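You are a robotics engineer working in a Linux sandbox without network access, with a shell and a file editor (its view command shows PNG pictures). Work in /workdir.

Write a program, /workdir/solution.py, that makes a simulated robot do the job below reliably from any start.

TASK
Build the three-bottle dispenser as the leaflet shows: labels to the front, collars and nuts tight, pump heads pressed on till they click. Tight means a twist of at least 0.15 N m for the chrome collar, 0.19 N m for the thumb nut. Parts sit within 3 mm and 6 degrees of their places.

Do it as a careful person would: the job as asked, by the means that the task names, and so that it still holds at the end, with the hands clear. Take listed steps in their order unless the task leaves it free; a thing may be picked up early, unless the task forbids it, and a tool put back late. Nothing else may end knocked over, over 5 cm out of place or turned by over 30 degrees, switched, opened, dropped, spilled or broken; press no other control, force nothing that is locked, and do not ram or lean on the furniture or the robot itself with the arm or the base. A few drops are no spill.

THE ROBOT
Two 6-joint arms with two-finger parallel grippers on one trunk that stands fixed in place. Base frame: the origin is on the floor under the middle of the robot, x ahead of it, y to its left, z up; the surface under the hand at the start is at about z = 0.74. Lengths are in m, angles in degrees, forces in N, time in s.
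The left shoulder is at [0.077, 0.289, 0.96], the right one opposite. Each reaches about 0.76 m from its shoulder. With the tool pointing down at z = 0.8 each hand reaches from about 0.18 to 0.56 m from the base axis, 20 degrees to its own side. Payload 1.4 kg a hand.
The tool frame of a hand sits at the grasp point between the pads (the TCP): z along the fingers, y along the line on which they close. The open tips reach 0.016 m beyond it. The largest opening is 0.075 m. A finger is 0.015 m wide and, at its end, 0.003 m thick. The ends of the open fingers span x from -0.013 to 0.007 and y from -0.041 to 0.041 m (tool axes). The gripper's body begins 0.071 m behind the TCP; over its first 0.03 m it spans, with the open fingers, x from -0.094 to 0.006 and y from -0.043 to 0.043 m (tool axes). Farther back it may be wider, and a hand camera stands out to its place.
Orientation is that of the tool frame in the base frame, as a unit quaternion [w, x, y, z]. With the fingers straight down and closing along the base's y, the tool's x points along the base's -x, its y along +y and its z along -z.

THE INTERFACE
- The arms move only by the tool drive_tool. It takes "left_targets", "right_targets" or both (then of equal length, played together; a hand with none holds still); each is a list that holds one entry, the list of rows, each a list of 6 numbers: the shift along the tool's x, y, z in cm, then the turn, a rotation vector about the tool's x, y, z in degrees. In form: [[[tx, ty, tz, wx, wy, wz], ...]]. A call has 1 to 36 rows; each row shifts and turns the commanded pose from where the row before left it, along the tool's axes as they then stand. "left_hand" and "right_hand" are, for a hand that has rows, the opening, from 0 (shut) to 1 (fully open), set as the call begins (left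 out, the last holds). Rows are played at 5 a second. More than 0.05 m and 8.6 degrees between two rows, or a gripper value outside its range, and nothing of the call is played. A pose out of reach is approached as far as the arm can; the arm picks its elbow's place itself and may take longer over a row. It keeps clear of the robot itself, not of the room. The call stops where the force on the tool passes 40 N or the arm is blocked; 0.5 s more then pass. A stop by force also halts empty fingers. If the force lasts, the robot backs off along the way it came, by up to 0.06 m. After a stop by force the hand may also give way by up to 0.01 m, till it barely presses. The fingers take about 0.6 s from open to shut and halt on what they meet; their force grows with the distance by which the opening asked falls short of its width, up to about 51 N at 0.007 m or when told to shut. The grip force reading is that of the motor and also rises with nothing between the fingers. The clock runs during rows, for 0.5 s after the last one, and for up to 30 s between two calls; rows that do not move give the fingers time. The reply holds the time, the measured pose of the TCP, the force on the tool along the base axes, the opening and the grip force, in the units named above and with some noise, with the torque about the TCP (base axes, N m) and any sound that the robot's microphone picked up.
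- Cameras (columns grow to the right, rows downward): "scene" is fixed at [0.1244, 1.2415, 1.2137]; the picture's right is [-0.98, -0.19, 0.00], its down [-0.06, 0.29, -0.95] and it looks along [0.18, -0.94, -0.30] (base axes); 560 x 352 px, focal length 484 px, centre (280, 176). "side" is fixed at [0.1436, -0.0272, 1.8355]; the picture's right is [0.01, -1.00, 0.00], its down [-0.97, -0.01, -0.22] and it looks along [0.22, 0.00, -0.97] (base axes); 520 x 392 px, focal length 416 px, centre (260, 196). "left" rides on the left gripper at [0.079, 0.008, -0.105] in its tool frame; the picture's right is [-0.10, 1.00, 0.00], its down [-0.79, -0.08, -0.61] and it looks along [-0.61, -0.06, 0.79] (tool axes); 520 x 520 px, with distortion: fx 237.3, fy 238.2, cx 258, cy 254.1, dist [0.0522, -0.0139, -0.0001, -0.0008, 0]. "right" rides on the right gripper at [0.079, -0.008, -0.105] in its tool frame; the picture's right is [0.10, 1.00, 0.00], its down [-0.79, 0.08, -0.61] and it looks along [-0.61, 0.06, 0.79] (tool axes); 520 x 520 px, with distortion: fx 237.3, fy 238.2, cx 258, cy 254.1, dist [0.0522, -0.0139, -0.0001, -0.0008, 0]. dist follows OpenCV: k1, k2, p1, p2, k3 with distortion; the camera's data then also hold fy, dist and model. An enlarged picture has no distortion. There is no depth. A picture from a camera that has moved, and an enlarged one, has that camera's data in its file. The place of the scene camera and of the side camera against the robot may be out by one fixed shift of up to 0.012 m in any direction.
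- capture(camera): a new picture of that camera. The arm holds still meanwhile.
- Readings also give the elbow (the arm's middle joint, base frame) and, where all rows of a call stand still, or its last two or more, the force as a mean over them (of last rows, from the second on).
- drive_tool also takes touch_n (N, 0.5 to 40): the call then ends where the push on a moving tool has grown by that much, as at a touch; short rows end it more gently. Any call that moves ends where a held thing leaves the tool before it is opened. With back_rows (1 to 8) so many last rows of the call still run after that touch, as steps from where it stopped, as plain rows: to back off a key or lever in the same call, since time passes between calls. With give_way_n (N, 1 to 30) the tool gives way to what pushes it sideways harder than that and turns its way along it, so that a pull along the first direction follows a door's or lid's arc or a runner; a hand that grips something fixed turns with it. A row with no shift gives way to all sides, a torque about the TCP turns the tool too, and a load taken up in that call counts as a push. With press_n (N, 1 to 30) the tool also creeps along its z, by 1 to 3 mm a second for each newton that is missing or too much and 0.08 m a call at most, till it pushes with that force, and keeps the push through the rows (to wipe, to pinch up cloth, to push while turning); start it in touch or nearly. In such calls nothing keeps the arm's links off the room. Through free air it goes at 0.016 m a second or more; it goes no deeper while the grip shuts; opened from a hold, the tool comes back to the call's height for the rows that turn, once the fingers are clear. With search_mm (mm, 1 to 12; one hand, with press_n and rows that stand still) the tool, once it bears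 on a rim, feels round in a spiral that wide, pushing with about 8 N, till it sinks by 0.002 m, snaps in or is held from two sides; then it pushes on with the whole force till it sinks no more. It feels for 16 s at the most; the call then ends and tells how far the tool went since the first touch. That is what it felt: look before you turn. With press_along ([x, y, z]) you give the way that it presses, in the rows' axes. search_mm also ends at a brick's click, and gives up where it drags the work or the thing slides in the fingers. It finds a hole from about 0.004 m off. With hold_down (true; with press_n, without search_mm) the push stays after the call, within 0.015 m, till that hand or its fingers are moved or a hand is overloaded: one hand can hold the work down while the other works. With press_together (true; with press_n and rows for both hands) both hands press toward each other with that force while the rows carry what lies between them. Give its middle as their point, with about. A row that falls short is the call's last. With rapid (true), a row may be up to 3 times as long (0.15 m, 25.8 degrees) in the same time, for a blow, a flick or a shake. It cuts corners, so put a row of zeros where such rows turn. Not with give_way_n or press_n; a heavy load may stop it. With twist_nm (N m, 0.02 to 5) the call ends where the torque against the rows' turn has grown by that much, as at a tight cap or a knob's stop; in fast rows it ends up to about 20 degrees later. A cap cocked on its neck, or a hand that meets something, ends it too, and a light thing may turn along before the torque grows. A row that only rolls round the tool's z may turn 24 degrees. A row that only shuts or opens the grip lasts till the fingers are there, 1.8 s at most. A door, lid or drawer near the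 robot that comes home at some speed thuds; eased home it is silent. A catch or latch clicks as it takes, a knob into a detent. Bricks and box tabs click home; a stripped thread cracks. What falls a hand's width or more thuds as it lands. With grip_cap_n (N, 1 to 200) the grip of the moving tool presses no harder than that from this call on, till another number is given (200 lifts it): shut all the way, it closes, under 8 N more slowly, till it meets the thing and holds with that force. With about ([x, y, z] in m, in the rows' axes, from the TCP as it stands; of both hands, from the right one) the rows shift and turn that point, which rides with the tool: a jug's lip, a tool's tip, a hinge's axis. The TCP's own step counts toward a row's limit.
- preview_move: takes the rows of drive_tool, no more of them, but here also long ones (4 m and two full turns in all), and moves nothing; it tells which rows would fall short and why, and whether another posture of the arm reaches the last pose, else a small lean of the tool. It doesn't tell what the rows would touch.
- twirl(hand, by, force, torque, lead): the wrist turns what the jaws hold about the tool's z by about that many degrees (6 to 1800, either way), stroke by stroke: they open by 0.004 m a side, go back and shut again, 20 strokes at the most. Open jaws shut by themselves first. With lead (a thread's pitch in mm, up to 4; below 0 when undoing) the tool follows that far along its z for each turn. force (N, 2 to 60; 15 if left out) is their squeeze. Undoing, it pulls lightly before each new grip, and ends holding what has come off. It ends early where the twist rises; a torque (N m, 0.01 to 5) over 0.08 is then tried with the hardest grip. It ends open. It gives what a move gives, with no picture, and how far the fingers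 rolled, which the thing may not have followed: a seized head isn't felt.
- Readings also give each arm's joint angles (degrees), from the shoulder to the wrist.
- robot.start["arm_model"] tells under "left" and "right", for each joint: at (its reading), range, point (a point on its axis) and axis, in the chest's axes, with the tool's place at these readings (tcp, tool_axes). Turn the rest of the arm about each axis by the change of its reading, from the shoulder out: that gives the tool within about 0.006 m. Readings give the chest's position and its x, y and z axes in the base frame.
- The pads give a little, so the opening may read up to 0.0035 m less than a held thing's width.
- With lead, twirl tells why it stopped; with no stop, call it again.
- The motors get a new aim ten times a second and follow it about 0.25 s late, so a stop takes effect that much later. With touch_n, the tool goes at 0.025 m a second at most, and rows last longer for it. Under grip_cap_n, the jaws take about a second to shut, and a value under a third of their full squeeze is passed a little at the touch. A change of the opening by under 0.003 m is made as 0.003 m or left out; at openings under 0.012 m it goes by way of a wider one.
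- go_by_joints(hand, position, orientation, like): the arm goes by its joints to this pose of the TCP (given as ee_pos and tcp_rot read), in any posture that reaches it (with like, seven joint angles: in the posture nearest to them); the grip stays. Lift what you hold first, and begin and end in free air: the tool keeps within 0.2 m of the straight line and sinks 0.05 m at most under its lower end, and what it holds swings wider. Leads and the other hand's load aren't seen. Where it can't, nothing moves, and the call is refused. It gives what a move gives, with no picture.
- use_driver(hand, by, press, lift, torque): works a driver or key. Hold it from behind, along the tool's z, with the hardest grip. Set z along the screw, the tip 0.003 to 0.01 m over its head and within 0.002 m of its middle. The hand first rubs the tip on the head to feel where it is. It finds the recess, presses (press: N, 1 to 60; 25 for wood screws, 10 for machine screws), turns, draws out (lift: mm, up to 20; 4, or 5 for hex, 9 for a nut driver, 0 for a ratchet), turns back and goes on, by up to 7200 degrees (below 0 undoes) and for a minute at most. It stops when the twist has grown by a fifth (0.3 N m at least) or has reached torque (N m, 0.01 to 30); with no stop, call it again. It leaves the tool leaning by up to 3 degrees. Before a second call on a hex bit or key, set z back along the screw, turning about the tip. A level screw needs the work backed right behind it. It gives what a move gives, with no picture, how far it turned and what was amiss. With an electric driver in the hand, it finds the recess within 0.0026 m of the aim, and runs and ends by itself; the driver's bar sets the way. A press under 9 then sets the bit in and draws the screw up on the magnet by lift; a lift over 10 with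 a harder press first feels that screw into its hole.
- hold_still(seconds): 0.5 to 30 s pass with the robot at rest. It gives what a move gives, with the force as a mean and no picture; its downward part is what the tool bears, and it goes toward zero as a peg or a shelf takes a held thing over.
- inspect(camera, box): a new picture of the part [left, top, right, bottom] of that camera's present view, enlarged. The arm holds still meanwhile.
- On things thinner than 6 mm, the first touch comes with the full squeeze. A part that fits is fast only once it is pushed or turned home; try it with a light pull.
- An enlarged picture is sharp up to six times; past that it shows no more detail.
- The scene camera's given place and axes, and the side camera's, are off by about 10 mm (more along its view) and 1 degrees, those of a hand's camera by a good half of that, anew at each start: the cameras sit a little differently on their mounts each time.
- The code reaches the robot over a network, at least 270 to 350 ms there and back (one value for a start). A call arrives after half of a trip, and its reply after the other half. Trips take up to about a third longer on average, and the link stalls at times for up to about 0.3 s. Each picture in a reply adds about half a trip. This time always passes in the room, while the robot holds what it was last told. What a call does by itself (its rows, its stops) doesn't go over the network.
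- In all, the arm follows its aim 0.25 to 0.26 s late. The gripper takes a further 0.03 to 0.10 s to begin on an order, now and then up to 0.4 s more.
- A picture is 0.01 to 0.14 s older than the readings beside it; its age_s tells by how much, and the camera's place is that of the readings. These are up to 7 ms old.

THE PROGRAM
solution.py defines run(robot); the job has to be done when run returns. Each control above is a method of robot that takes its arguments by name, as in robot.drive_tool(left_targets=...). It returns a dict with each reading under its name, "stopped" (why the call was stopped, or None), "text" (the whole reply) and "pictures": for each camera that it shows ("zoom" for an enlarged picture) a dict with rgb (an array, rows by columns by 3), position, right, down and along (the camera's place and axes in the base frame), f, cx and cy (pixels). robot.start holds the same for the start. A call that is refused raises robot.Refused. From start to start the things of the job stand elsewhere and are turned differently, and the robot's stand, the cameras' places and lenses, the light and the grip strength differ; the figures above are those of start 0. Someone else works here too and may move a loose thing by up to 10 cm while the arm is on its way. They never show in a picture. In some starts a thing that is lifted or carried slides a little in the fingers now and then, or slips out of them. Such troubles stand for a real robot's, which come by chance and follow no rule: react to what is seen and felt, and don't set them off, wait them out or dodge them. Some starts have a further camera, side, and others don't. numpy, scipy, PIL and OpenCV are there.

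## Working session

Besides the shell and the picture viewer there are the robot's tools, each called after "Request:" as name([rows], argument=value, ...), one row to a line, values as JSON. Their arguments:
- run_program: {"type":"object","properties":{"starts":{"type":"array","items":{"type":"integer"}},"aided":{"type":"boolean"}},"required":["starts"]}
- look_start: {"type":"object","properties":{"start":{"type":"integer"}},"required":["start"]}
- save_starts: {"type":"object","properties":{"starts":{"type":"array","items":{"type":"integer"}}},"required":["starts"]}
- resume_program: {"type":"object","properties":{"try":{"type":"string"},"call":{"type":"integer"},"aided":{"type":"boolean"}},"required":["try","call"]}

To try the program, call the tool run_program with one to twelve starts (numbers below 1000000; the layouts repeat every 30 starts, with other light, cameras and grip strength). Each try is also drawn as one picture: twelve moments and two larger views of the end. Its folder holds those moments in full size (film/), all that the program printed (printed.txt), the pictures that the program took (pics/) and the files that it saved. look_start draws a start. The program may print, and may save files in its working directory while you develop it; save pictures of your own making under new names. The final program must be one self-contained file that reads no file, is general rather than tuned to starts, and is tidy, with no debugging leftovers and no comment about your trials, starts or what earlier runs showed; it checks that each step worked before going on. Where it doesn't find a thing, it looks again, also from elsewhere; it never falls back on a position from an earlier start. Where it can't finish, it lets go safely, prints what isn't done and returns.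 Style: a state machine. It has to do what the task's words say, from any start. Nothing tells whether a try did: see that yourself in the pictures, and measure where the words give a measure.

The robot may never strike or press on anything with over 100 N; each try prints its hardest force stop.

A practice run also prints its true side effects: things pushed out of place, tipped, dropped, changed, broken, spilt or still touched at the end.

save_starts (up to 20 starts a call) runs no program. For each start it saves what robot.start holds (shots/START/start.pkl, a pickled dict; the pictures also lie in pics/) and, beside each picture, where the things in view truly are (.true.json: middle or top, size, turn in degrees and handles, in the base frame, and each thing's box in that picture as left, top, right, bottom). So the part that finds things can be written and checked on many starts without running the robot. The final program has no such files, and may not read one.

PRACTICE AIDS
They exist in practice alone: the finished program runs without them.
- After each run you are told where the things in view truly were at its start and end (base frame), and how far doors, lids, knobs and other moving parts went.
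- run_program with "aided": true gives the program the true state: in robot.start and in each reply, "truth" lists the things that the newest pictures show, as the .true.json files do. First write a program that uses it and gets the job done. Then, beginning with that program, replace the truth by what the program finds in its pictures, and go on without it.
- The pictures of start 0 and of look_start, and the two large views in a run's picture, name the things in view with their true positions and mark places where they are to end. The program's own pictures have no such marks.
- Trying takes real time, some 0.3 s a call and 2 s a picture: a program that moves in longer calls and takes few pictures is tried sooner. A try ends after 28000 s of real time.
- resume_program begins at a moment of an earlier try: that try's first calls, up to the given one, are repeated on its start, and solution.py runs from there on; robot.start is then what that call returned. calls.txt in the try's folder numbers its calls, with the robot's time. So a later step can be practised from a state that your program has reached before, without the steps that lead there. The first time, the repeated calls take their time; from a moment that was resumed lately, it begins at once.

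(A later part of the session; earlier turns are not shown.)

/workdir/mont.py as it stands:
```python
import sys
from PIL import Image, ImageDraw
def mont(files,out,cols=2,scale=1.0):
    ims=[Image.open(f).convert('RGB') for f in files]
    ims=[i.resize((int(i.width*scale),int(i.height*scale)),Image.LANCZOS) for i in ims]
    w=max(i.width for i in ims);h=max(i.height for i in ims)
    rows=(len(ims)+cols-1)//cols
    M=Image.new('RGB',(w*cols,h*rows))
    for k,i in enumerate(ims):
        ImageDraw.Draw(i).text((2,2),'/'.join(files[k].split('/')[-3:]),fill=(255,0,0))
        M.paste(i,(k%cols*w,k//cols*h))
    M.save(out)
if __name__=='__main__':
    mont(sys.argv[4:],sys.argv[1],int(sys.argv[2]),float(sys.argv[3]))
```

Request:
run_program(starts=[0])

```text
start 0: the program ran to its end; ended at 24 s after 22 calls; force stops 0; side effects: none; picture: runs/003_start0/film.png
truly, at the start (base frame, m): square shampoo bottle middle [0.364, 0.335, 0.789], turned -71.0 degrees; white pump middle [0.5, -0.202, 0.795], turned -90.0 degrees; square body wash bottle middle [0.382, 0.474, 0.789], turned 12.0 degrees; white pump middle [0.5, -0.25, 0.795], turned -90.0 degrees; square hand soap bottle middle [0.227, 0.171, 0.789], turned -53.0 degrees; white pump middle [0.5, -0.298, 0.795], turned -90.0 degrees; locking plate middle [0.48, 0.35, 0.754], turned -90.0 degrees; chrome collar middle [0.453, -0.095, 0.747], turned 56.0 degrees; pump head middle [0.246, -0.066, 0.75], turned -116.0 degrees; chrome collar middle [0.36, -0.182, 0.747], turned -69.0 degrees; pump head middle [0.286, -0.233, 0.75], turned -78.0 degrees; chrome collar middle [0.398, -0.338, 0.747], turned -56.0 degrees; pump head middle [0.299, -0.34, 0.75], turned -63.0 degrees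; thumb nut middle [0.268, -0.144, 0.747], turned -102.0 degrees; thumb nut middle [0.223, -0.327, 0.747], turned -134.0 degrees; dispenser stand middle [0.37, 0.05, 0.795], turned -90.0 degrees
truly, at the end (base frame, m): square shampoo bottle middle [0.364, 0.335, 0.789], turned -71.0 degrees; white pump middle [0.5, -0.202, 0.795], turned -90.0 degrees; square body wash bottle middle [0.382, 0.474, 0.789], turned 12.0 degrees; white pump middle [0.5, -0.25, 0.795], turned -90.0 degrees; square hand soap bottle middle [0.227, 0.171, 0.789], turned -53.0 degrees; white pump middle [0.5, -0.298, 0.795], turned -90.0 degrees; locking plate middle [0.48, 0.35, 0.754], turned -90.0 degrees; chrome collar middle [0.453, -0.095, 0.747], turned 56.0 degrees; pump head middle [0.246, -0.066, 0.75], turned -116.0 degrees; chrome collar middle [0.36, -0.182, 0.747], turned -69.0 degrees; pump head middle [0.286, -0.233, 0.75], turned -78.0 degrees; chrome collar middle [0.398, -0.338, 0.747], turned -56.0 degrees; pump head middle [0.299, -0.34, 0.75], turned -63.0 degrees; thumb nut middle [0.268, -0.144, 0.747], turned -102.0 degrees; thumb nut middle [0.223, -0.327, 0.747], turned -134.0 degrees; dispenser stand middle [0.37, 0.05, 0.795], turned -90.0 degrees
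0.0, -1.0] [-0.02, 0.01, 0.0] [33.8, 20.5, 0.0, 90.0, 70.0, 89.5, 33.2] 0.0751 None [] 8.3
hold 14.3 [0.3179 0.097  0.9369] [-0.46  0.11 -0.46] [-0.1, -0.6, 0.7] [0.01, 0.03, -0.01] [33.8, 20.5, 0.0, 90.1, 69.2, 89.5, 33.2] 0.0751 None [] 9.3
time: 14.3
left_ee_pos: [0.3179, 0.097, 0.9369]
left_tcp_rot: [-0.001, 0.004, 1.0, -0.004]
left_force: [-0.1, -0.6, 0.7]
left_mean force: [0.09, -0.16, 0.59]
left_wrist_torque: [0.01, 0.03, -0.01]
left_gripper_width: 0.0751
left_finger_force: 0.0
left_joint angles: [33.8, 20.5, 0.0, 90.1, 69.2, 89.5, 33.2]
left_elbow: [0.1529, 0.238, 1.2073]
right_ee_pos: [0.259, -0.4679, 0.9735]
right_tcp_rot: [-0.005, 0.004, 1.0, -0.002]
right_force: [-0.2, -0.2, 0.2]
right_mean force: [0.05, -0.03, 0.17]
right_wrist_torque: [-0.02, -0.02, 0.01]
right_gripper_width: 0.0751
right_finger_force: 0.0
right_joint angles: [-34.4, 5.5, 0.0, 100.4, 74.5, 90.5, -33.9]
right_elbow: [0.097, -0.325, 1.2231]
chest position: [-0.0, -0.0, 0.96]
chest axes: [[1.0, 0.0, 0.0], [0.0, 1.0, 0.0], [0.0, 0.0, 1.0]]
z-4 15.5 [0.3223 0.0943 0.9724] [-1.03 -0.57 -0.57] [0.1, 0.0, -0.4] [-0.01, -0.01, 0.02] [33.7, 20.5, 0.0, 82.0, 76.4, 89.5, 33.2] 0.0751 None [] 10.2
hold 17.3 [0.3194 0.0962 0.973 ] [-0.57  0.11 -0.57] [-0.8, 1.1, -1.1] [0.0, 0.03, -0.02] [33.7, 20.5, 0.0, 81.9, 77.3, 89.5, 33.2] 0.0751 None [] 11.3
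y4 18.5 [0.3177 0.1367 0.9737] [-0.23  0.57  0.23] [1.3, -1.1, 0.6] [0.01, -0.01, 0.04] [28.1, 15.9, 0.0, 88.0, 76.5, 89.6, 28.5] 0.0751 None [] 12.1
y-4 19.8 [0.3205 0.0973 0.9748] [-0.92 -0.46 -1.26] [-2.5, 1.4, -1.8] [0.01, -0.06, 0.01] [33.6, 20.0, 0.0, 82.1, 77.0, 89.5, 32.3] 0.0751 None [] 13.0
x-4 21.0 [0.3609 0.0955 0.974 ] [-1.03 -0.69  0.11] [-2.3, 1.1, -0.2] [0.01, 0.0, 0.03] [30.4, 28.3, 0.0, 70.4, 80.2, 89.5, 30.5] 0.0751 None [] 13.8
x4 22.2 [0.317  0.0998 0.9738] [-0.11  0.8  -1.03] [1.7, -1.6, 0.8] [0.02, -0.01, -0.02] [33.5, 20.5, 0.0, 81.9, 78.3, 89.5, 32.4] 0.0751 None [] 14.7
dict_keys(['stopped', 'text', 'taken', 'pictures']) taken
15.448935747146606
{'stopped': None, 'text': 'left hand would fall short: row 1 (row 1: joint 4 at its end (1 is at the shoulder); short by 0.311 m and 0.0 degrees; no clear posture reaches the last pose from here)', 'left hand would fall short': 'row 1 (row 1: joint 4 at its end (1 is at the shoulder); short by 0.311 m and 0.0 degrees; no clear posture reaches the last pose from here)', 'pictures': {}}
{'stopped': None, 'text': 'every row is in reach', 'every row is in reach': '', 'pictures': {}}
```

```bash
cd /workdir; d=$(ls -d runs/* | tail -1); cat $d/printed.txt; ls $d $d/pics
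```

```text
/workdir/runs/003_start0 3.13.15 (main, Aug  5 2026, 12:25:43) [GCC 15.3.0]
4.12.0 1.16.1 2.3.5
 0.0 [0.3191 0.0969 0.9745] [-0.57  0.   -0.46] [-0.6, 0.5, 0.3] [0.01, 0.01, -0.01] [33.7, 20.3, 0.0, 81.9, 77.6, 89.5, 33.2] 0.0751 None ['scene', 'right', 'left', 'side'] 0.4
zero 0.9 [0.319  0.0967 0.9745] [-0.57  0.   -0.46] [-0.3, 0.3, -0.3] [-0.01, 0.01, -0.02] [33.7, 20.3, 0.0, 81.9, 77.5, 89.5, 33.2] 0.0751 None [] 1.0
time: 0.9
left_ee_pos: [0.319, 0.0967, 0.9745]
left_tcp_rot: [0.0, 0.004, 1.0, -0.005]
left_force: [-0.3, 0.3, -0.3]
left_mean force: [0.23, 0.2, -0.02]
left_wrist_torque: [-0.01, 0.01, -0.02]
left_gripper_width: 0.0751
left_finger_force: 0.0
left_joint angles: [33.7, 20.3, 0.0, 81.9, 77.5, 89.5, 33.2]
left_elbow: [0.153, 0.2379, 1.208]
right_ee_pos: [0.259, -0.4679, 0.9735]
right_tcp_rot: [-0.005, 0.004, 1.0, -0.002]
right_force: [0.1, 0.1, 0.3]
right_mean force: [-0.21, -0.13, -0.02]
right_wrist_torque: [-0.03, -0.01, 0.01]
right_gripper_width: 0.0751
right_finger_force: 0.0
right_joint angles: [-34.4, 5.5, 0.0, 100.4, 74.5, 90.5, -33.9]
right_elbow: [0.097, -0.325, 1.2231]
left joints allow a turn about the tool's z of: [160.0, -80.0]
chest position: [-0.0, -0.0, 0.96]
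chest axes: [[1.0, 0.0, 0.0], [0.0, 1.0, 0.0], [0.0, 0.0, 1.0]]
dict_keys(['stopped', 'text', 'time', 'left_ee_pos', 'left_tcp_rot', 'left_force', 'left_mean force', 'left_wrist_torque', 'left_gripper_width', 'left_finger_force', 'left_joint angles', 'left_elbow', 'right_ee_pos', 'right_tcp_rot', 'right_force', 'right_mean force', 'right_wrist_torque', 'right_gripper_width', 'right_finger_force', 'right_joint angles', 'right_elbow', "left joints allow a turn about the tool's z of", 'chest position', 'chest axes', 'pictures'])
zero 2.0 [0.319  0.0967 0.9745] [-0.57  0.   -0.46] [-0.3, -0.1, -0.3] [-0.01, 0.02, -0.02] [33.7, 20.3, 0.0, 81.9, 77.5, 89.5, 33.2] 0.0751 None [] 1.7
zero 3.0 [0.319  0.0967 0.9745] [-0.57  0.   -0.46] [0.1, 0.3, 0.1] [0.0, 0.03, -0.01] [33.7, 20.3, 0.0, 81.9, 77.5, 89.5, 33.2] 0.0751 None [] 2.3
x1mm 4.0 [0.3182 0.0963 0.9743] [-0.57  0.11 -0.57] [0.1, -0.9, -0.3] [0.0, -0.01, 0.0] [33.8, 20.3, 0.0, 81.9, 77.5, 89.5, 33.2] 0.0751 None [] 3.0
x1mm 5.1 [0.3169 0.0973 0.9732] [-0.46  0.34 -0.57] [2.0, -1.6, 0.3] [0.01, 0.02, -0.01] [33.8, 20.2, 0.0, 82.3, 77.5, 89.5, 33.2] 0.0751 None [] 3.6
x1mm 6.1 [0.3162 0.0966 0.9734] [-0.46  0.34 -0.8 ] [2.1, -0.8, 1.5] [0.04, -0.01, 0.0] [34.0, 20.1, 0.0, 82.3, 77.5, 89.5, 33.2] 0.0751 None [] 4.3
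x1mm 7.1 [0.3154 0.0972 0.9736] [-0.46  0.34 -0.8 ] [2.1, -2.0, 0.4] [0.01, 0.03, -0.01] [34.0, 19.9, 0.0, 82.6, 77.5, 89.5, 33.2] 0.0751 None [] 4.9
x-1mm 8.1 [0.3159 0.0977 0.9736] [-0.34  0.34 -0.69] [1.2, -0.5, -0.1] [0.02, 0.0, 0.02] [33.8, 19.9, 0.0, 82.6, 77.5, 89.5, 33.2] 0.0751 None [] 5.5
x-1mm 9.2 [0.3161 0.0975 0.9736] [-0.34  0.34 -0.69] [-0.7, 0.8, -1.5] [0.0, -0.02, 0.02] [33.8, 20.0, 0.0, 82.5, 77.5, 89.5, 33.2] 0.0751 None [] 6.1
x-1mm 10.2 [0.3178 0.097  0.975 ] [-0.57  0.   -0.57] [-1.5, 1.2, -1.1] [0.02, -0.02, 0.01] [33.7, 20.0, 0.0, 82.1, 77.5, 89.5, 33.2] 0.0751 None [] 6.7
x-1mm 11.2 [0.3183 0.0971 0.9752] [-0.57  0.   -0.46] [-1.8, 0.4, -1.5] [0.03, 0.04, 0.04] [33.7, 20.0, 0.0, 82.0, 77.6, 89.5, 33.2] 0.0751 None [] 7.5
z4 12.4 [0.315  0.0987 0.9378] [-0.11  0.69 -0.46] [0.1, 0.0, -1.0] [-0.02, 0.01, 0.0] [33.8, 20.5, 0.0, 90.0, 70.0, 89.5, 33.2] 0.0751 None [] 8.3
hold 14.3 [0.3179 0.097  0.9369] [-0.46  0.11 -0.46] [-0.1, -0.6, 0.7] [0.01, 0.03, -0.01] [33.8, 20.5, 0.0, 90.1, 69.2, 89.5, 33.2] 0.0751 None [] 9.3
time: 14.3
left_ee_pos: [0.3179, 0.097, 0.9369]
left_tcp_rot: [-0.001, 0.004, 1.0, -0.004]
left_force: [-0.1, -0.6, 0.7]
left_mean force: [0.09, -0.16, 0.59]
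left_wrist_torque: [0.01, 0.03, -0.01]
left_gripper_width: 0.0751
left_finger_force: 0.0
left_joint angles: [33.8, 20.5, 0.0, 90.1, 69.2, 89.5, 33.2]
left_elbow: [0.1529, 0.238, 1.2073]
right_ee_pos: [0.259, -0.4679, 0.9735]
right_tcp_rot: [-0.005, 0.004, 1.0, -0.002]
right_force: [-0.2, -0.2, 0.2]
right_mean force: [0.05, -0.03, 0.17]
right_wrist_torque: [-0.02, -0.02, 0.01]
right_gripper_width: 0.0751
right_finger_force: 0.0
right_joint angles: [-34.4, 5.5, 0.0, 100.4, 74.5, 90.5, -33.9]
right_elbow: [0.097, -0.325, 1.2231]
chest position: [-0.0, -0.0, 0.96]
chest axes: [[1.0, 0.0, 0.0], [0.0, 1.0, 0.0], [0.0, 0.0, 1.0]]
z-4 15.5 [0.3223 0.0943 0.9724] [-1.03 -0.57 -0.57] [0.1, 0.0, -0.4] [-0.01, -0.01, 0.02] [33.7, 20.5, 0.0, 82.0, 76.4, 89.5, 33.2] 0.0751 None [] 10.2
hold 17.3 [0.3194 0.0962 0.973 ] [-0.57  0.11 -0.57] [-0.8, 1.1, -1.1] [0.0, 0.03, -0.02] [33.7, 20.5, 0.0, 81.9, 77.3, 89.5, 33.2] 0.0751 None [] 11.3
y4 18.5 [0.3177 0.1367 0.9737] [-0.23  0.57  0.23] [1.3, -1.1, 0.6] [0.01, -0.01, 0.04] [28.1, 15.9, 0.0, 88.0, 76.5, 89.6, 28.5] 0.0751 None [] 12.1
y-4 19.8 [0.3205 0.0973 0.9748] [-0.92 -0.46 -1.26] [-2.5, 1.4, -1.8] [0.01, -0.06, 0.01] [33.6, 20.0, 0.0, 82.1, 77.0, 89.5, 32.3] 0.0751 None [] 13.0
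x-4 21.0 [0.3609 0.0955 0.974 ] [-1.03 -0.69  0.11] [-2.3, 1.1, -0.2] [0.01, 0.0, 0.03] [30.4, 28.3, 0.0, 70.4, 80.2, 89.5, 30.5] 0.0751 None [] 13.8
x4 22.2 [0.317  0.0998 0.9738] [-0.11  0.8  -1.03] [1.7, -1.6, 0.8] [0.02, -0.01, -0.02] [33.5, 20.5, 0.0, 81.9, 78.3, 89.5, 32.4] 0.0751 None [] 14.7
dict_keys(['stopped', 'text', 'taken', 'pictures']) taken
15.448935747146606
{'stopped': None, 'text': 'left hand would fall short: row 1 (row 1: joint 4 at its end (1 is at the shoulder); short by 0.311 m and 0.0 degrees; no clear posture reaches the last pose from here)', 'left hand would fall short': 'row 1 (row 1: joint 4 at its end (1 is at the shoulder); short by 0.311 m and 0.0 degrees; no clear posture reaches the last pose from here)', 'pictures': {}}
{'stopped': None, 'text': 'every row is in reach', 'every row is in reach': '', 'pictures': {}}
runs/003_start0:
calls.txt
film
film.png
pics
printed.txt
solution.py

runs/003_start0/pics:
000_left.json
000_left.png
000_right.json
000_right.png
000_scene.json
000_scene.png
000_side.json
000_side.png
024_left.json
024_left.png
```

```bash
cd /workdir; cat > /tmp/k.py <<'E'
import pickle, numpy as np
from scipy.spatial.transform import Rotation as Rot
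np.set_printoptions(precision=4,suppress=True)
for s in (0,1,2,5):
  st=pickle.load(open(f'shots/{s}/start.pkl','rb'))
  for h in ('left','right'):
    m=st['arm_model'][h]
    idx=[0,1,3,4,5,6]
    P=np.array(m['point'])[idx];A=np.array(m['axis'])[idx];at=np.array(m['at'])[idx]
    A/=np.linalg.norm(A,axis=1)[:,None]
    q=np.array([0,0,90,90,90,0.])
    R=np.eye(3);t=np.zeros(3);out=[]
    for p,a,d in zip(P,A,q-at):
        out.append((R@p+t,R@a))
        Ri=Rot.from_rotvec(a*np.radians(d)).as_matrix()
        t=R@(p-Ri@p)+t;R=R@Ri
    if s<2:
      print(s,h)
      for o in out: print('  ',o[0],o[1])
    print('  tcp',R@m['tcp']+t,(R@np.array(m['tool_axes']).T).T.ravel())
    c=st['pictures'][h]; qq=st[h+'_tcp_rot']; Rt=Rot.from_quat(qq[1:]+qq[:1]).as_matrix()
    print('  cam',Rt.T@(c['position']-st[h+'_ee_pos']),Rt.T@c['right'],Rt.T@c['down'],Rt.T@c['along'],c['f'],c['cx'],c['cy'],c['dist'])
E
python3 /tmp/k.py; python3 -c "
import importlib
for m in 'matplotlib numba torch sklearn skimage mujoco jax'.split():
    try: importlib.import_module(m); print(m,'ok')
    except Exception as e: print(m,'no')
"; which gcc g++
```

```text
0 left
   [ 0.06    0.3    -0.0409] [ 0.  0. -1.]
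   [0.08 0.3  0.  ] [-0.0001  1.      0.    ]
   [0.08  0.3   0.264] [-0.0001  1.      0.    ]
   [0.325 0.3   0.324] [-0.0001  1.      0.    ]
   [0.3645 0.3    0.25  ] [ 1.      0.0001 -0.0001]
   [0.325  0.3    0.2147] [0.     0.0001 1.    ]
  tcp [0.2811 0.3001 0.0837] [-1.     -0.      0.     -0.0001  1.     -0.0001 -0.     -0.0001 -1.    ]
  cam [ 0.0783  0.0072 -0.1044] [-0.0981  0.9952 -0.0011] [-0.787  -0.0783 -0.6119] [-0.6091 -0.0591  0.791 ] 237.3 258.0 254.1 [ 0.0522 -0.0139 -0.0001 -0.0008  0.    ]
0 right
   [ 0.06   -0.3    -0.0409] [0. 0. 1.]
   [ 0.08 -0.3  -0.  ] [-0.0001  1.      0.    ]
   [ 0.08   -0.2999  0.264 ] [-0.0001  1.      0.    ]
   [ 0.325  -0.2999  0.324 ] [-0.0001  1.      0.    ]
   [ 0.3645 -0.2999  0.25  ] [-1.     -0.0001 -0.0001]
   [ 0.325  -0.3     0.2147] [ 0.     -0.0001 -1.    ]
  tcp [ 0.2811 -0.3     0.0837] [-1.     -0.0001  0.     -0.      1.     -0.0001  0.     -0.0001 -1.    ]
  cam [ 0.08   -0.0074 -0.1065] [ 0.0967  0.9954 -0.0018] [-0.7866  0.0753 -0.6129] [-0.6098  0.0605  0.7903] 237.3 258.0 254.1 [ 0.0522 -0.0139 -0.0001 -0.0008  0.    ]
1 left
   [ 0.06    0.3    -0.0409] [ 0.  0. -1.]
   [0.08 0.3  0.  ] [-0.  1.  0.]
   [0.08   0.2999 0.264 ] [-0.  1.  0.]
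   [0.325 0.3   0.324] [-0.  1.  0.]
   [0.3646 0.3    0.25  ] [1.     0.     0.0001]
   [0.325  0.3    0.2147] [-0.0001  0.      1.    ]
  tcp [0.281  0.3    0.0837] [-1.     -0.0001  0.     -0.0001  1.     -0.      0.0001 -0.     -1.    ]
  cam [ 0.0782  0.0072 -0.1046] [-0.0965  0.9953 -0.0004] [-0.7867 -0.0765 -0.6125] [-0.6097 -0.0588  0.7905] 237.3 258.0 254.1 [ 0.0522 -0.0139 -0.0001 -0.0008  0.    ]
1 right
   [ 0.06   -0.3    -0.0409] [0. 0. 1.]
   [ 0.08   -0.2999 -0.    ] [-0.0001  1.      0.    ]
   [ 0.08  -0.3    0.264] [-0.0001  1.     -0.    ]
   [ 0.325 -0.3    0.324] [-0.0001  1.      0.    ]
   [ 0.3645 -0.3     0.25  ] [-1.     -0.0001  0.    ]
   [ 0.325  -0.2999  0.2147] [-0.0001  0.     -1.    ]
  tcp [ 0.281  -0.2999  0.0837] [-1.     -0.0001  0.0001 -0.0001  1.      0.0001 -0.0001  0.     -1.    ]
  cam [ 0.08   -0.0074 -0.1064] [ 0.099   0.9951 -0.0015] [-0.7868  0.0773 -0.6125] [-0.6093  0.0617  0.7905] 237.3 258.0 254.1 [ 0.0522 -0.0139 -0.0001 -0.0008  0.    ]
  tcp [0.281  0.3    0.0837] [-1.      0.0001 -0.0001  0.0002  1.0001 -0.0001  0.0001 -0.0001 -1.    ]
  cam [ 0.0785  0.0069 -0.1044] [-0.0976  0.9952 -0.0009] [-0.788  -0.0778 -0.6108] [-0.608  -0.0588  0.7917] 237.3 258.0 254.1 [ 0.0522 -0.0139 -0.0001 -0.0008  0.    ]
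  tcp [ 0.281  -0.3     0.0837] [-1.      0.     -0.0001  0.      1.     -0.0001  0.0002 -0.0001 -1.    ]
  cam [ 0.0796 -0.0075 -0.1065] [ 0.0968  0.9953 -0.0025] [-0.7881  0.075  -0.611 ] [-0.6079  0.061   0.7916] 237.3 258.0 254.1 [ 0.0522 -0.0139 -0.0001 -0.0008  0.    ]
  tcp [0.281  0.3    0.0837] [-1.0001  0.     -0.      0.      1.      0.      0.      0.     -1.    ]
  cam [ 0.0781  0.0069 -0.1044] [-0.0981  0.9951  0.0004] [-0.7866 -0.0773 -0.6126] [-0.6097 -0.0603  0.7904] 237.3 258.0 254.1 [ 0.0522 -0.0139 -0.0001 -0.0008  0.    ]
  tcp [ 0.281  -0.2999  0.0838] [-1.     -0.0001 -0.     -0.0001  1.     -0.      0.0001 -0.     -1.    ]
  cam [ 0.0796 -0.0075 -0.1063] [0.0978 0.9952 0.0005] [-0.787   0.0778 -0.612 ] [-0.6091  0.0595  0.7909] 237.3 258.0 254.1 [ 0.0522 -0.0139 -0.0001 -0.0008  0.    ]
matplotlib no
numba no
torch no
sklearn no
skimage no
mujoco ok
jax nowhich: no gcc in (/usr/local/sbin:/usr/local/bin:/usr/sbin:/usr/bin:/sbin:/bin)
which: no g++ in (/usr/local/sbin:/usr/local/bin:/usr/sbin:/usr/bin:/sbin:/bin)
```

```bash
mkdir -p /workdir/src /workdir/dev; cd /workdir; cat > dev/kin0.py <<'E'
import numpy as np, pickle, time
from scipy.spatial.transform import Rotation as Rot
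DOWN=np.diag([-1.,1,-1])
def rot(v): return Rot.from_rotvec(v).as_matrix()
def rvec(R): return Rot.from_matrix(R).as_rotvec()
def rz(d): return rot([0,0,np.radians(d)])
def ry(d): return rot([0,np.radians(d),0])
def hand_rot(az,pitch): return rz(az)@ry(-pitch)@DOWN
SH={'left':np.array([.06,.3,.96]),'right':np.array([.06,-.3,.96])}
L1=.264; L2=np.hypot(.245,.06); EO=np.arctan2(.06,.245)
def ik(h,p,R):
    w=p-.044*R[:,0]-.1663*R[:,2]-SH[h]
    q1=np.arctan2(w[1],w[0]); Rl=rot([0,0,-q1])@R; z=Rl[:,2]
    q5=np.arcsin(-z[1]); th=np.arctan2(z[0],-z[2])
    a=np.hypot(w[0],w[1])-.02-.074*np.sin(th); b=w[2]+.074*np.cos(th)
    c=(a*a+b*b-L1*L1-L2*L2)/(2*L1*L2)
    if abs(c)>1: return None
    e=np.arccos(c); q2=np.arctan2(a,b)-np.arctan2(L2*np.sin(e),L1+L2*np.cos(e)); q3=e+EO
    q4=np.pi-th-q2-q3
    M=(rot([0,-th,0])@rot([-q5,0,0])).T@Rl@DOWN
    q6=-np.arctan2(M[1,0],M[0,0])
    return np.degrees([q1,q2,q3,q4,q5,q6])
def canon(h,j):
    s=-1 if h=='left' else 1
    return np.array([s*j[0],j[1],j[3],j[4],s*(j[5]-90),s*j[6]])
def pose(r,h):
    q=r[h+'_tcp_rot']; return np.array(r[h+'_ee_pos']),Rot.from_quat([q[1],q[2],q[3],q[0]]).as_matrix()
class Bot:
    def __init__(s,robot):
        s.robot=robot; s.r=robot.start; s.cmd={h:pose(s.r,h) for h in SH}; s.log=[]
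    def move(s,h,p,R,grip=None,still=2,step=.025,astep=6,**kw):
        p0,R0=s.cmd[h]; p=np.array(p,float); v=rvec(R0.T@R)
        n=max(1,int(np.ceil(max(np.linalg.norm(p-p0)/step,np.degrees(np.linalg.norm(v))/astep))))
        rows=[];Rc=R0
        for i in range(n):
            rows.append([*(Rc.T@(p-p0)/n*100),*np.degrees(v/n)]); Rc=Rc@rot(v/n)
        rows+=[[0]*6]*still
        rows=[[float(x) for x in r] for r in rows]
        if grip is not None: kw[h+'_hand']=grip
        for i in range(0,len(rows),36):
            s.r=s.robot.drive_tool(**{h+'_targets':[rows[i:i+36]]},**kw)
            if s.r['stopped']: print('stopped',s.r['stopped']); break
        s.cmd[h]=(p,R); return s.r
    def shot(s,cam,box=None,tag=''):
        r=s.robot.capture(camera=cam) if box is None else s.robot.inspect(camera=cam,box=[int(b) for b in box])
        pic=list(r['pictures'].values())[0]
        s.log.append(dict(tag=tag,cam=cam,box=box,pic=pic,r={k:v for k,v in s.r.items() if k not in('pictures','text')},cmd=dict(s.cmd)))
        return pic
    def save(s): pickle.dump(s.log,open('log.pkl','wb'))
def proj(pic,X):
    d=np.array(X)-pic['position']; z=d@pic['along']
    return np.array([pic['cx']+pic['f']*(d@pic['right'])/z,pic['cy']+pic['f']*(d@pic['down'])/z])
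E
cat > /tmp/k.py <<'E'
import sys; sys.path.insert(0,'dev')
from kin0 import *
np.set_printoptions(precision=1,suppress=True)
for s in (0,1):
  st=pickle.load(open(f'shots/{s}/start.pkl','rb'))
  for h in SH: print(ik(h,*pose(st,h)),canon(h,st[h+'_joint angles']))
# reach table: max radial TCP distance for pitch / az offset with elbow>=35
for z in (0.757,0.84,0.86,0.90,0.95):
  print('z',z)
  for pit in (0,10,20,30,40):
    row=[]
    for az in (0,30,60,90,110):
      ok=[]
      for d in np.arange(0.1,0.8,0.005):
        q=ik('right',SH['right']*[1,1,0]+[d,0,z],hand_rot(az,pit))
        if q is not None and q[2]>32 and abs(q[3])<85 and q[1]<115 and abs(q[5])<115 and q[2]<170: ok.append(d)
      row.append(f'{az}:{min(ok):.2f}-{max(ok):.3f}' if ok else f'{az}:--')
    print('  pitch',pit,*row)
E
python3 /tmp/k.py
```

```text
[-33.7  20.3  81.8  77.6   0.5 -33.2] [-33.7  20.3  81.9  77.6   0.5 -33.2]
[-34.4   5.4 100.5  74.4   0.5 -33.9] [-34.4   5.4 100.4  74.5   0.5 -33.9]
[-28.7  11.6  93.2  75.1   0.4 -28.2] [-28.7  11.5  93.2  75.    0.4 -28.2]
[-34.5   4.5  90.2  85.1   0.4 -34.1] [-34.6   4.5  90.2  85.1   0.4 -34.1]
z 0.757
  pitch 0 0:0.10-0.480 30:0.10-0.485 60:0.10-0.500 90:0.12-0.525 110:0.13-0.540
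  pitch 10 0:0.12-0.525 30:0.12-0.525 60:0.12-0.525 90:0.12-0.525 110:0.12-0.525
  pitch 20 0:0.17-0.565 30:0.16-0.560 60:0.14-0.545 90:0.12-0.525 110:0.23-0.510
  pitch 30 0:0.21-0.610 30:0.20-0.595 60:0.15-0.565 90:0.12-0.520 110:--
  pitch 40 0:0.25-0.650 30:0.23-0.630 60:0.15-0.585 90:0.21-0.515 110:--
z 0.84
  pitch 0 0:0.10-0.470 30:0.10-0.475 60:0.10-0.490 90:0.10-0.510 110:0.10-0.525
  pitch 10 0:0.10-0.510 30:0.10-0.510 60:0.10-0.510 90:0.10-0.510 110:0.10-0.510
  pitch 20 0:0.10-0.555 30:0.10-0.550 60:0.10-0.530 90:0.10-0.510 110:0.23-0.490
  pitch 30 0:0.10-0.595 30:0.10-0.585 60:0.10-0.555 90:0.12-0.505 110:--
  pitch 40 0:0.20-0.640 30:0.10-0.625 60:0.10-0.570 90:0.21-0.500 110:--
z 0.86
  pitch 0 0:0.10-0.465 30:0.10-0.470 60:0.10-0.485 90:0.10-0.505 110:0.10-0.520
  pitch 10 0:0.10-0.505 30:0.10-0.505 60:0.10-0.505 90:0.10-0.505 110:0.10-0.505
  pitch 20 0:0.10-0.550 30:0.10-0.545 60:0.10-0.525 90:0.10-0.505 110:0.23-0.480
  pitch 30 0:0.10-0.590 30:0.10-0.580 60:0.10-0.545 90:0.12-0.500 110:--
  pitch 40 0:0.10-0.635 30:0.10-0.620 60:0.10-0.570 90:0.21-0.490 110:--
z 0.9
  pitch 0 0:0.10-0.445 30:0.10-0.450 60:0.10-0.465 90:0.10-0.485 110:0.10-0.505
  pitch 10 0:0.10-0.490 30:0.10-0.490 60:0.10-0.490 90:0.10-0.485 110:0.10-0.480
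  pitch 20 0:0.10-0.535 30:0.10-0.530 60:0.10-0.515 90:0.10-0.485 110:0.23-0.445
  pitch 30 0:0.10-0.580 30:0.10-0.570 60:0.10-0.535 90:0.12-0.475 110:--
  pitch 40 0:0.10-0.625 30:0.10-0.605 60:0.10-0.555 90:0.21-0.460 110:--
z 0.95
  pitch 0 0:0.10-0.405 30:0.10-0.410 60:0.10-0.425 90:0.10-0.445 110:0.10-0.460
  pitch 10 0:0.10-0.470 30:0.10-0.470 60:0.10-0.460 90:0.10-0.445 110:0.11-0.430
  pitch 20 0:0.10-0.515 30:0.10-0.505 60:0.10-0.490 90:0.11-0.440 110:0.23-0.385
  pitch 30 0:0.10-0.560 30:0.10-0.545 60:0.10-0.510 90:0.14-0.425 110:--
  pitch 40 0:0.10-0.605 30:0.10-0.590 60:0.12-0.535 90:0.21-0.400 110:--
```

```bash
cd /workdir; (cat dev/kin0.py; cat <<'E'
def run(robot):
    b=Bot(robot); T=robot.start['truth']
    S=np.array([[t for t in T if 'stand' in t['name']][0]['centre']][0]); S[2]=.76
    rng=np.random.default_rng(0)
    def view(h,X,az,pit,dist,up,tag,zoom=None):
        # camera placed so that X is seen 'up' degrees above the picture's middle
        R=hand_rot(az,pit); a=np.radians(37.6+pit-up)
        c=np.array(X)-dist*(rz(az)@[np.sin(a),0,-np.cos(a)])
        p=c-R@[.079,0,-.105]
        q=ik(h,p,R)
        if q is None or abs(q[3])>87 or abs(q[5])>116 or q[2]<25 or p[2]<.865: return False
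        b.move(h,p,R,still=4)
        pic=b.shot(h,tag=tag)
        if zoom:
            u=proj(pic,X); u=np.clip(u,zoom,520-zoom)
            b.shot(h,[u[0]-zoom,u[1]-zoom,u[0]+zoom,u[1]+zoom],tag=tag+'z')
        return True
    for h,sg in(('left',-1),('right',1)):
        n=0
        b.move(h,b.cmd[h][0]*[1,1,0]+[0,0,.96],hand_rot(0,10))
        view(h,S,0,0,.26,20,'stand',90)
        while n<16:
            if view(h,S+[0,rng.uniform(-.04,.04),0],sg*rng.uniform(-25,70),rng.uniform(-5,35),rng.uniform(.22,.36),rng.uniform(12,30),'stand'): n+=1
        if h=='left':
            for t in T:
                if 'bottle' in t['name'] or 'plate' in t['name']:
                    print(t['name'],view(h,t['centre'],0,10,.26,22,t['name'],70 if 'bottle' in t['name'] else 140))
        else:
            for t in T:
                if t['centre'][1]<0:
                    print(t['name'],view(h,t['centre'],0,10,.27 if t['centre'][2]<.77 else .23,20,t['name'],50))
        b.move(h,[.26,-sg*.45,.97],hand_rot(0,10))
    b.save()
E
) > solution.py
```

```text
(no output)
```

Request:
run_program(starts=[0], aided=true)

```text
start 0: the program ran to its end; ended at 189 s after 116 calls; force stops 0; side effects: none; picture: runs/004_start0/film.png
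truly, at the start (base frame, m): square shampoo bottle middle [0.364, 0.335, 0.789], turned -71.0 degrees; white pump middle [0.5, -0.202, 0.795], turned -90.0 degrees; square body wash bottle middle [0.382, 0.474, 0.789], turned 12.0 degrees; white pump middle [0.5, -0.25, 0.795], turned -90.0 degrees; square hand soap bottle middle [0.227, 0.171, 0.789], turned -53.0 degrees; white pump middle [0.5, -0.298, 0.795], turned -90.0 degrees; locking plate middle [0.48, 0.35, 0.754], turned -90.0 degrees; chrome collar middle [0.453, -0.095, 0.747], turned 56.0 degrees; pump head middle [0.246, -0.066, 0.75], turned -116.0 degrees; chrome collar middle [0.36, -0.182, 0.747], turned -69.0 degrees; pump head middle [0.286, -0.233, 0.75], turned -78.0 degrees; chrome collar middle [0.398, -0.338, 0.747], turned -56.0 degrees; pump head middle [0.299, -0.34, 0.75], turned -63.0 degrees; thumb nut middle [0.268, -0.144, 0.747], turned -102.0 degrees; thumb nut middle [0.223, -0.327, 0.747], turned -134.0 degrees; dispenser stand middle [0.37, 0.05, 0.795], turned -90.0 degrees
truly, at the end (base frame, m): square shampoo bottle middle [0.364, 0.335, 0.789], turned -71.0 degrees; white pump middle [0.5, -0.202, 0.795], turned -90.0 degrees; square body wash bottle middle [0.382, 0.474, 0.789], turned 12.0 degrees; white pump middle [0.5, -0.25, 0.795], turned -90.0 degrees; square hand soap bottle middle [0.227, 0.171, 0.789], turned -53.0 degrees; white pump middle [0.5, -0.298, 0.795], turned -90.0 degrees; locking plate middle [0.48, 0.35, 0.754], turned -90.0 degrees; chrome collar middle [0.453, -0.095, 0.747], turned 56.0 degrees; pump head middle [0.246, -0.066, 0.75], turned -116.0 degrees; chrome collar middle [0.36, -0.182, 0.747], turned -69.0 degrees; pump head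 middle [0.286, -0.233, 0.75], turned -78.0 degrees; chrome collar middle [0.398, -0.338, 0.747], turned -56.0 degrees; pump head middle [0.299, -0.34, 0.75], turned -63.0 degrees; thumb nut middle [0.268, -0.144, 0.747], turned -102.0 degrees; thumb nut middle [0.223, -0.327, 0.747], turned -134.0 degrees; dispenser stand middle [0.37, 0.05, 0.795], turned -90.0 degrees
square shampoo bottle True
square body wash bottle True
square hand soap bottle True
locking plate True
white pump True
white pump True
white pump True
chrome collar True
pump head True
chrome collar True
pump head True
chrome collar True
pump head True
thumb nut True
thumb nut True
```

```bash
cd /workdir; d=$(ls -d runs/* | tail -1); echo $d; ls $d/pics/*.png | xargs -n1 basename | tr '\n' ' '
```

```text
runs/004_start0
000_left.png 000_right.png 000_scene.png 000_side.png 003_left.png 004_zoom.png 007_left.png 009_left.png 012_left.png 014_left.png 017_left.png 020_left.png 022_left.png 025_left.png 027_left.png 030_left.png 032_left.png 035_left.png 037_left.png 040_left.png 042_left.png 045_left.png 047_left.png 048_zoom.png 051_left.png 052_zoom.png 055_left.png 056_zoom.png 059_left.png 060_zoom.png 066_right.png 068_right.png 071_right.png 073_right.png 076_right.png 078_right.png 081_right.png 083_right.png 086_right.png 088_right.png 091_right.png 093_right.png 096_right.png 098_right.png 100_right.png 103_right.png 105_right.png 106_zoom.png 108_right.png 110_zoom.png 112_right.png 113_zoom.png 115_right.png 116_zoom.png 119_right.png 120_zoom.png 122_right.png 123_zoom.png 125_right.png 126_zoom.png 129_right.png 130_zoom.png 132_right.png 133_zoom.png 135_right.png 136_zoom.png 139_right.png 140_zoom.png 
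```

```bash
cd /workdir; P=runs/004_start0/pics; python3 mont.py /tmp/a.png 4 0.95 $P/{003_left,004_zoom,014_left,066_right,047_left,048_zoom,056_zoom,060_zoom,110_zoom,116_zoom,120_zoom,136_zoom}.png
```

```text
(no output)
```

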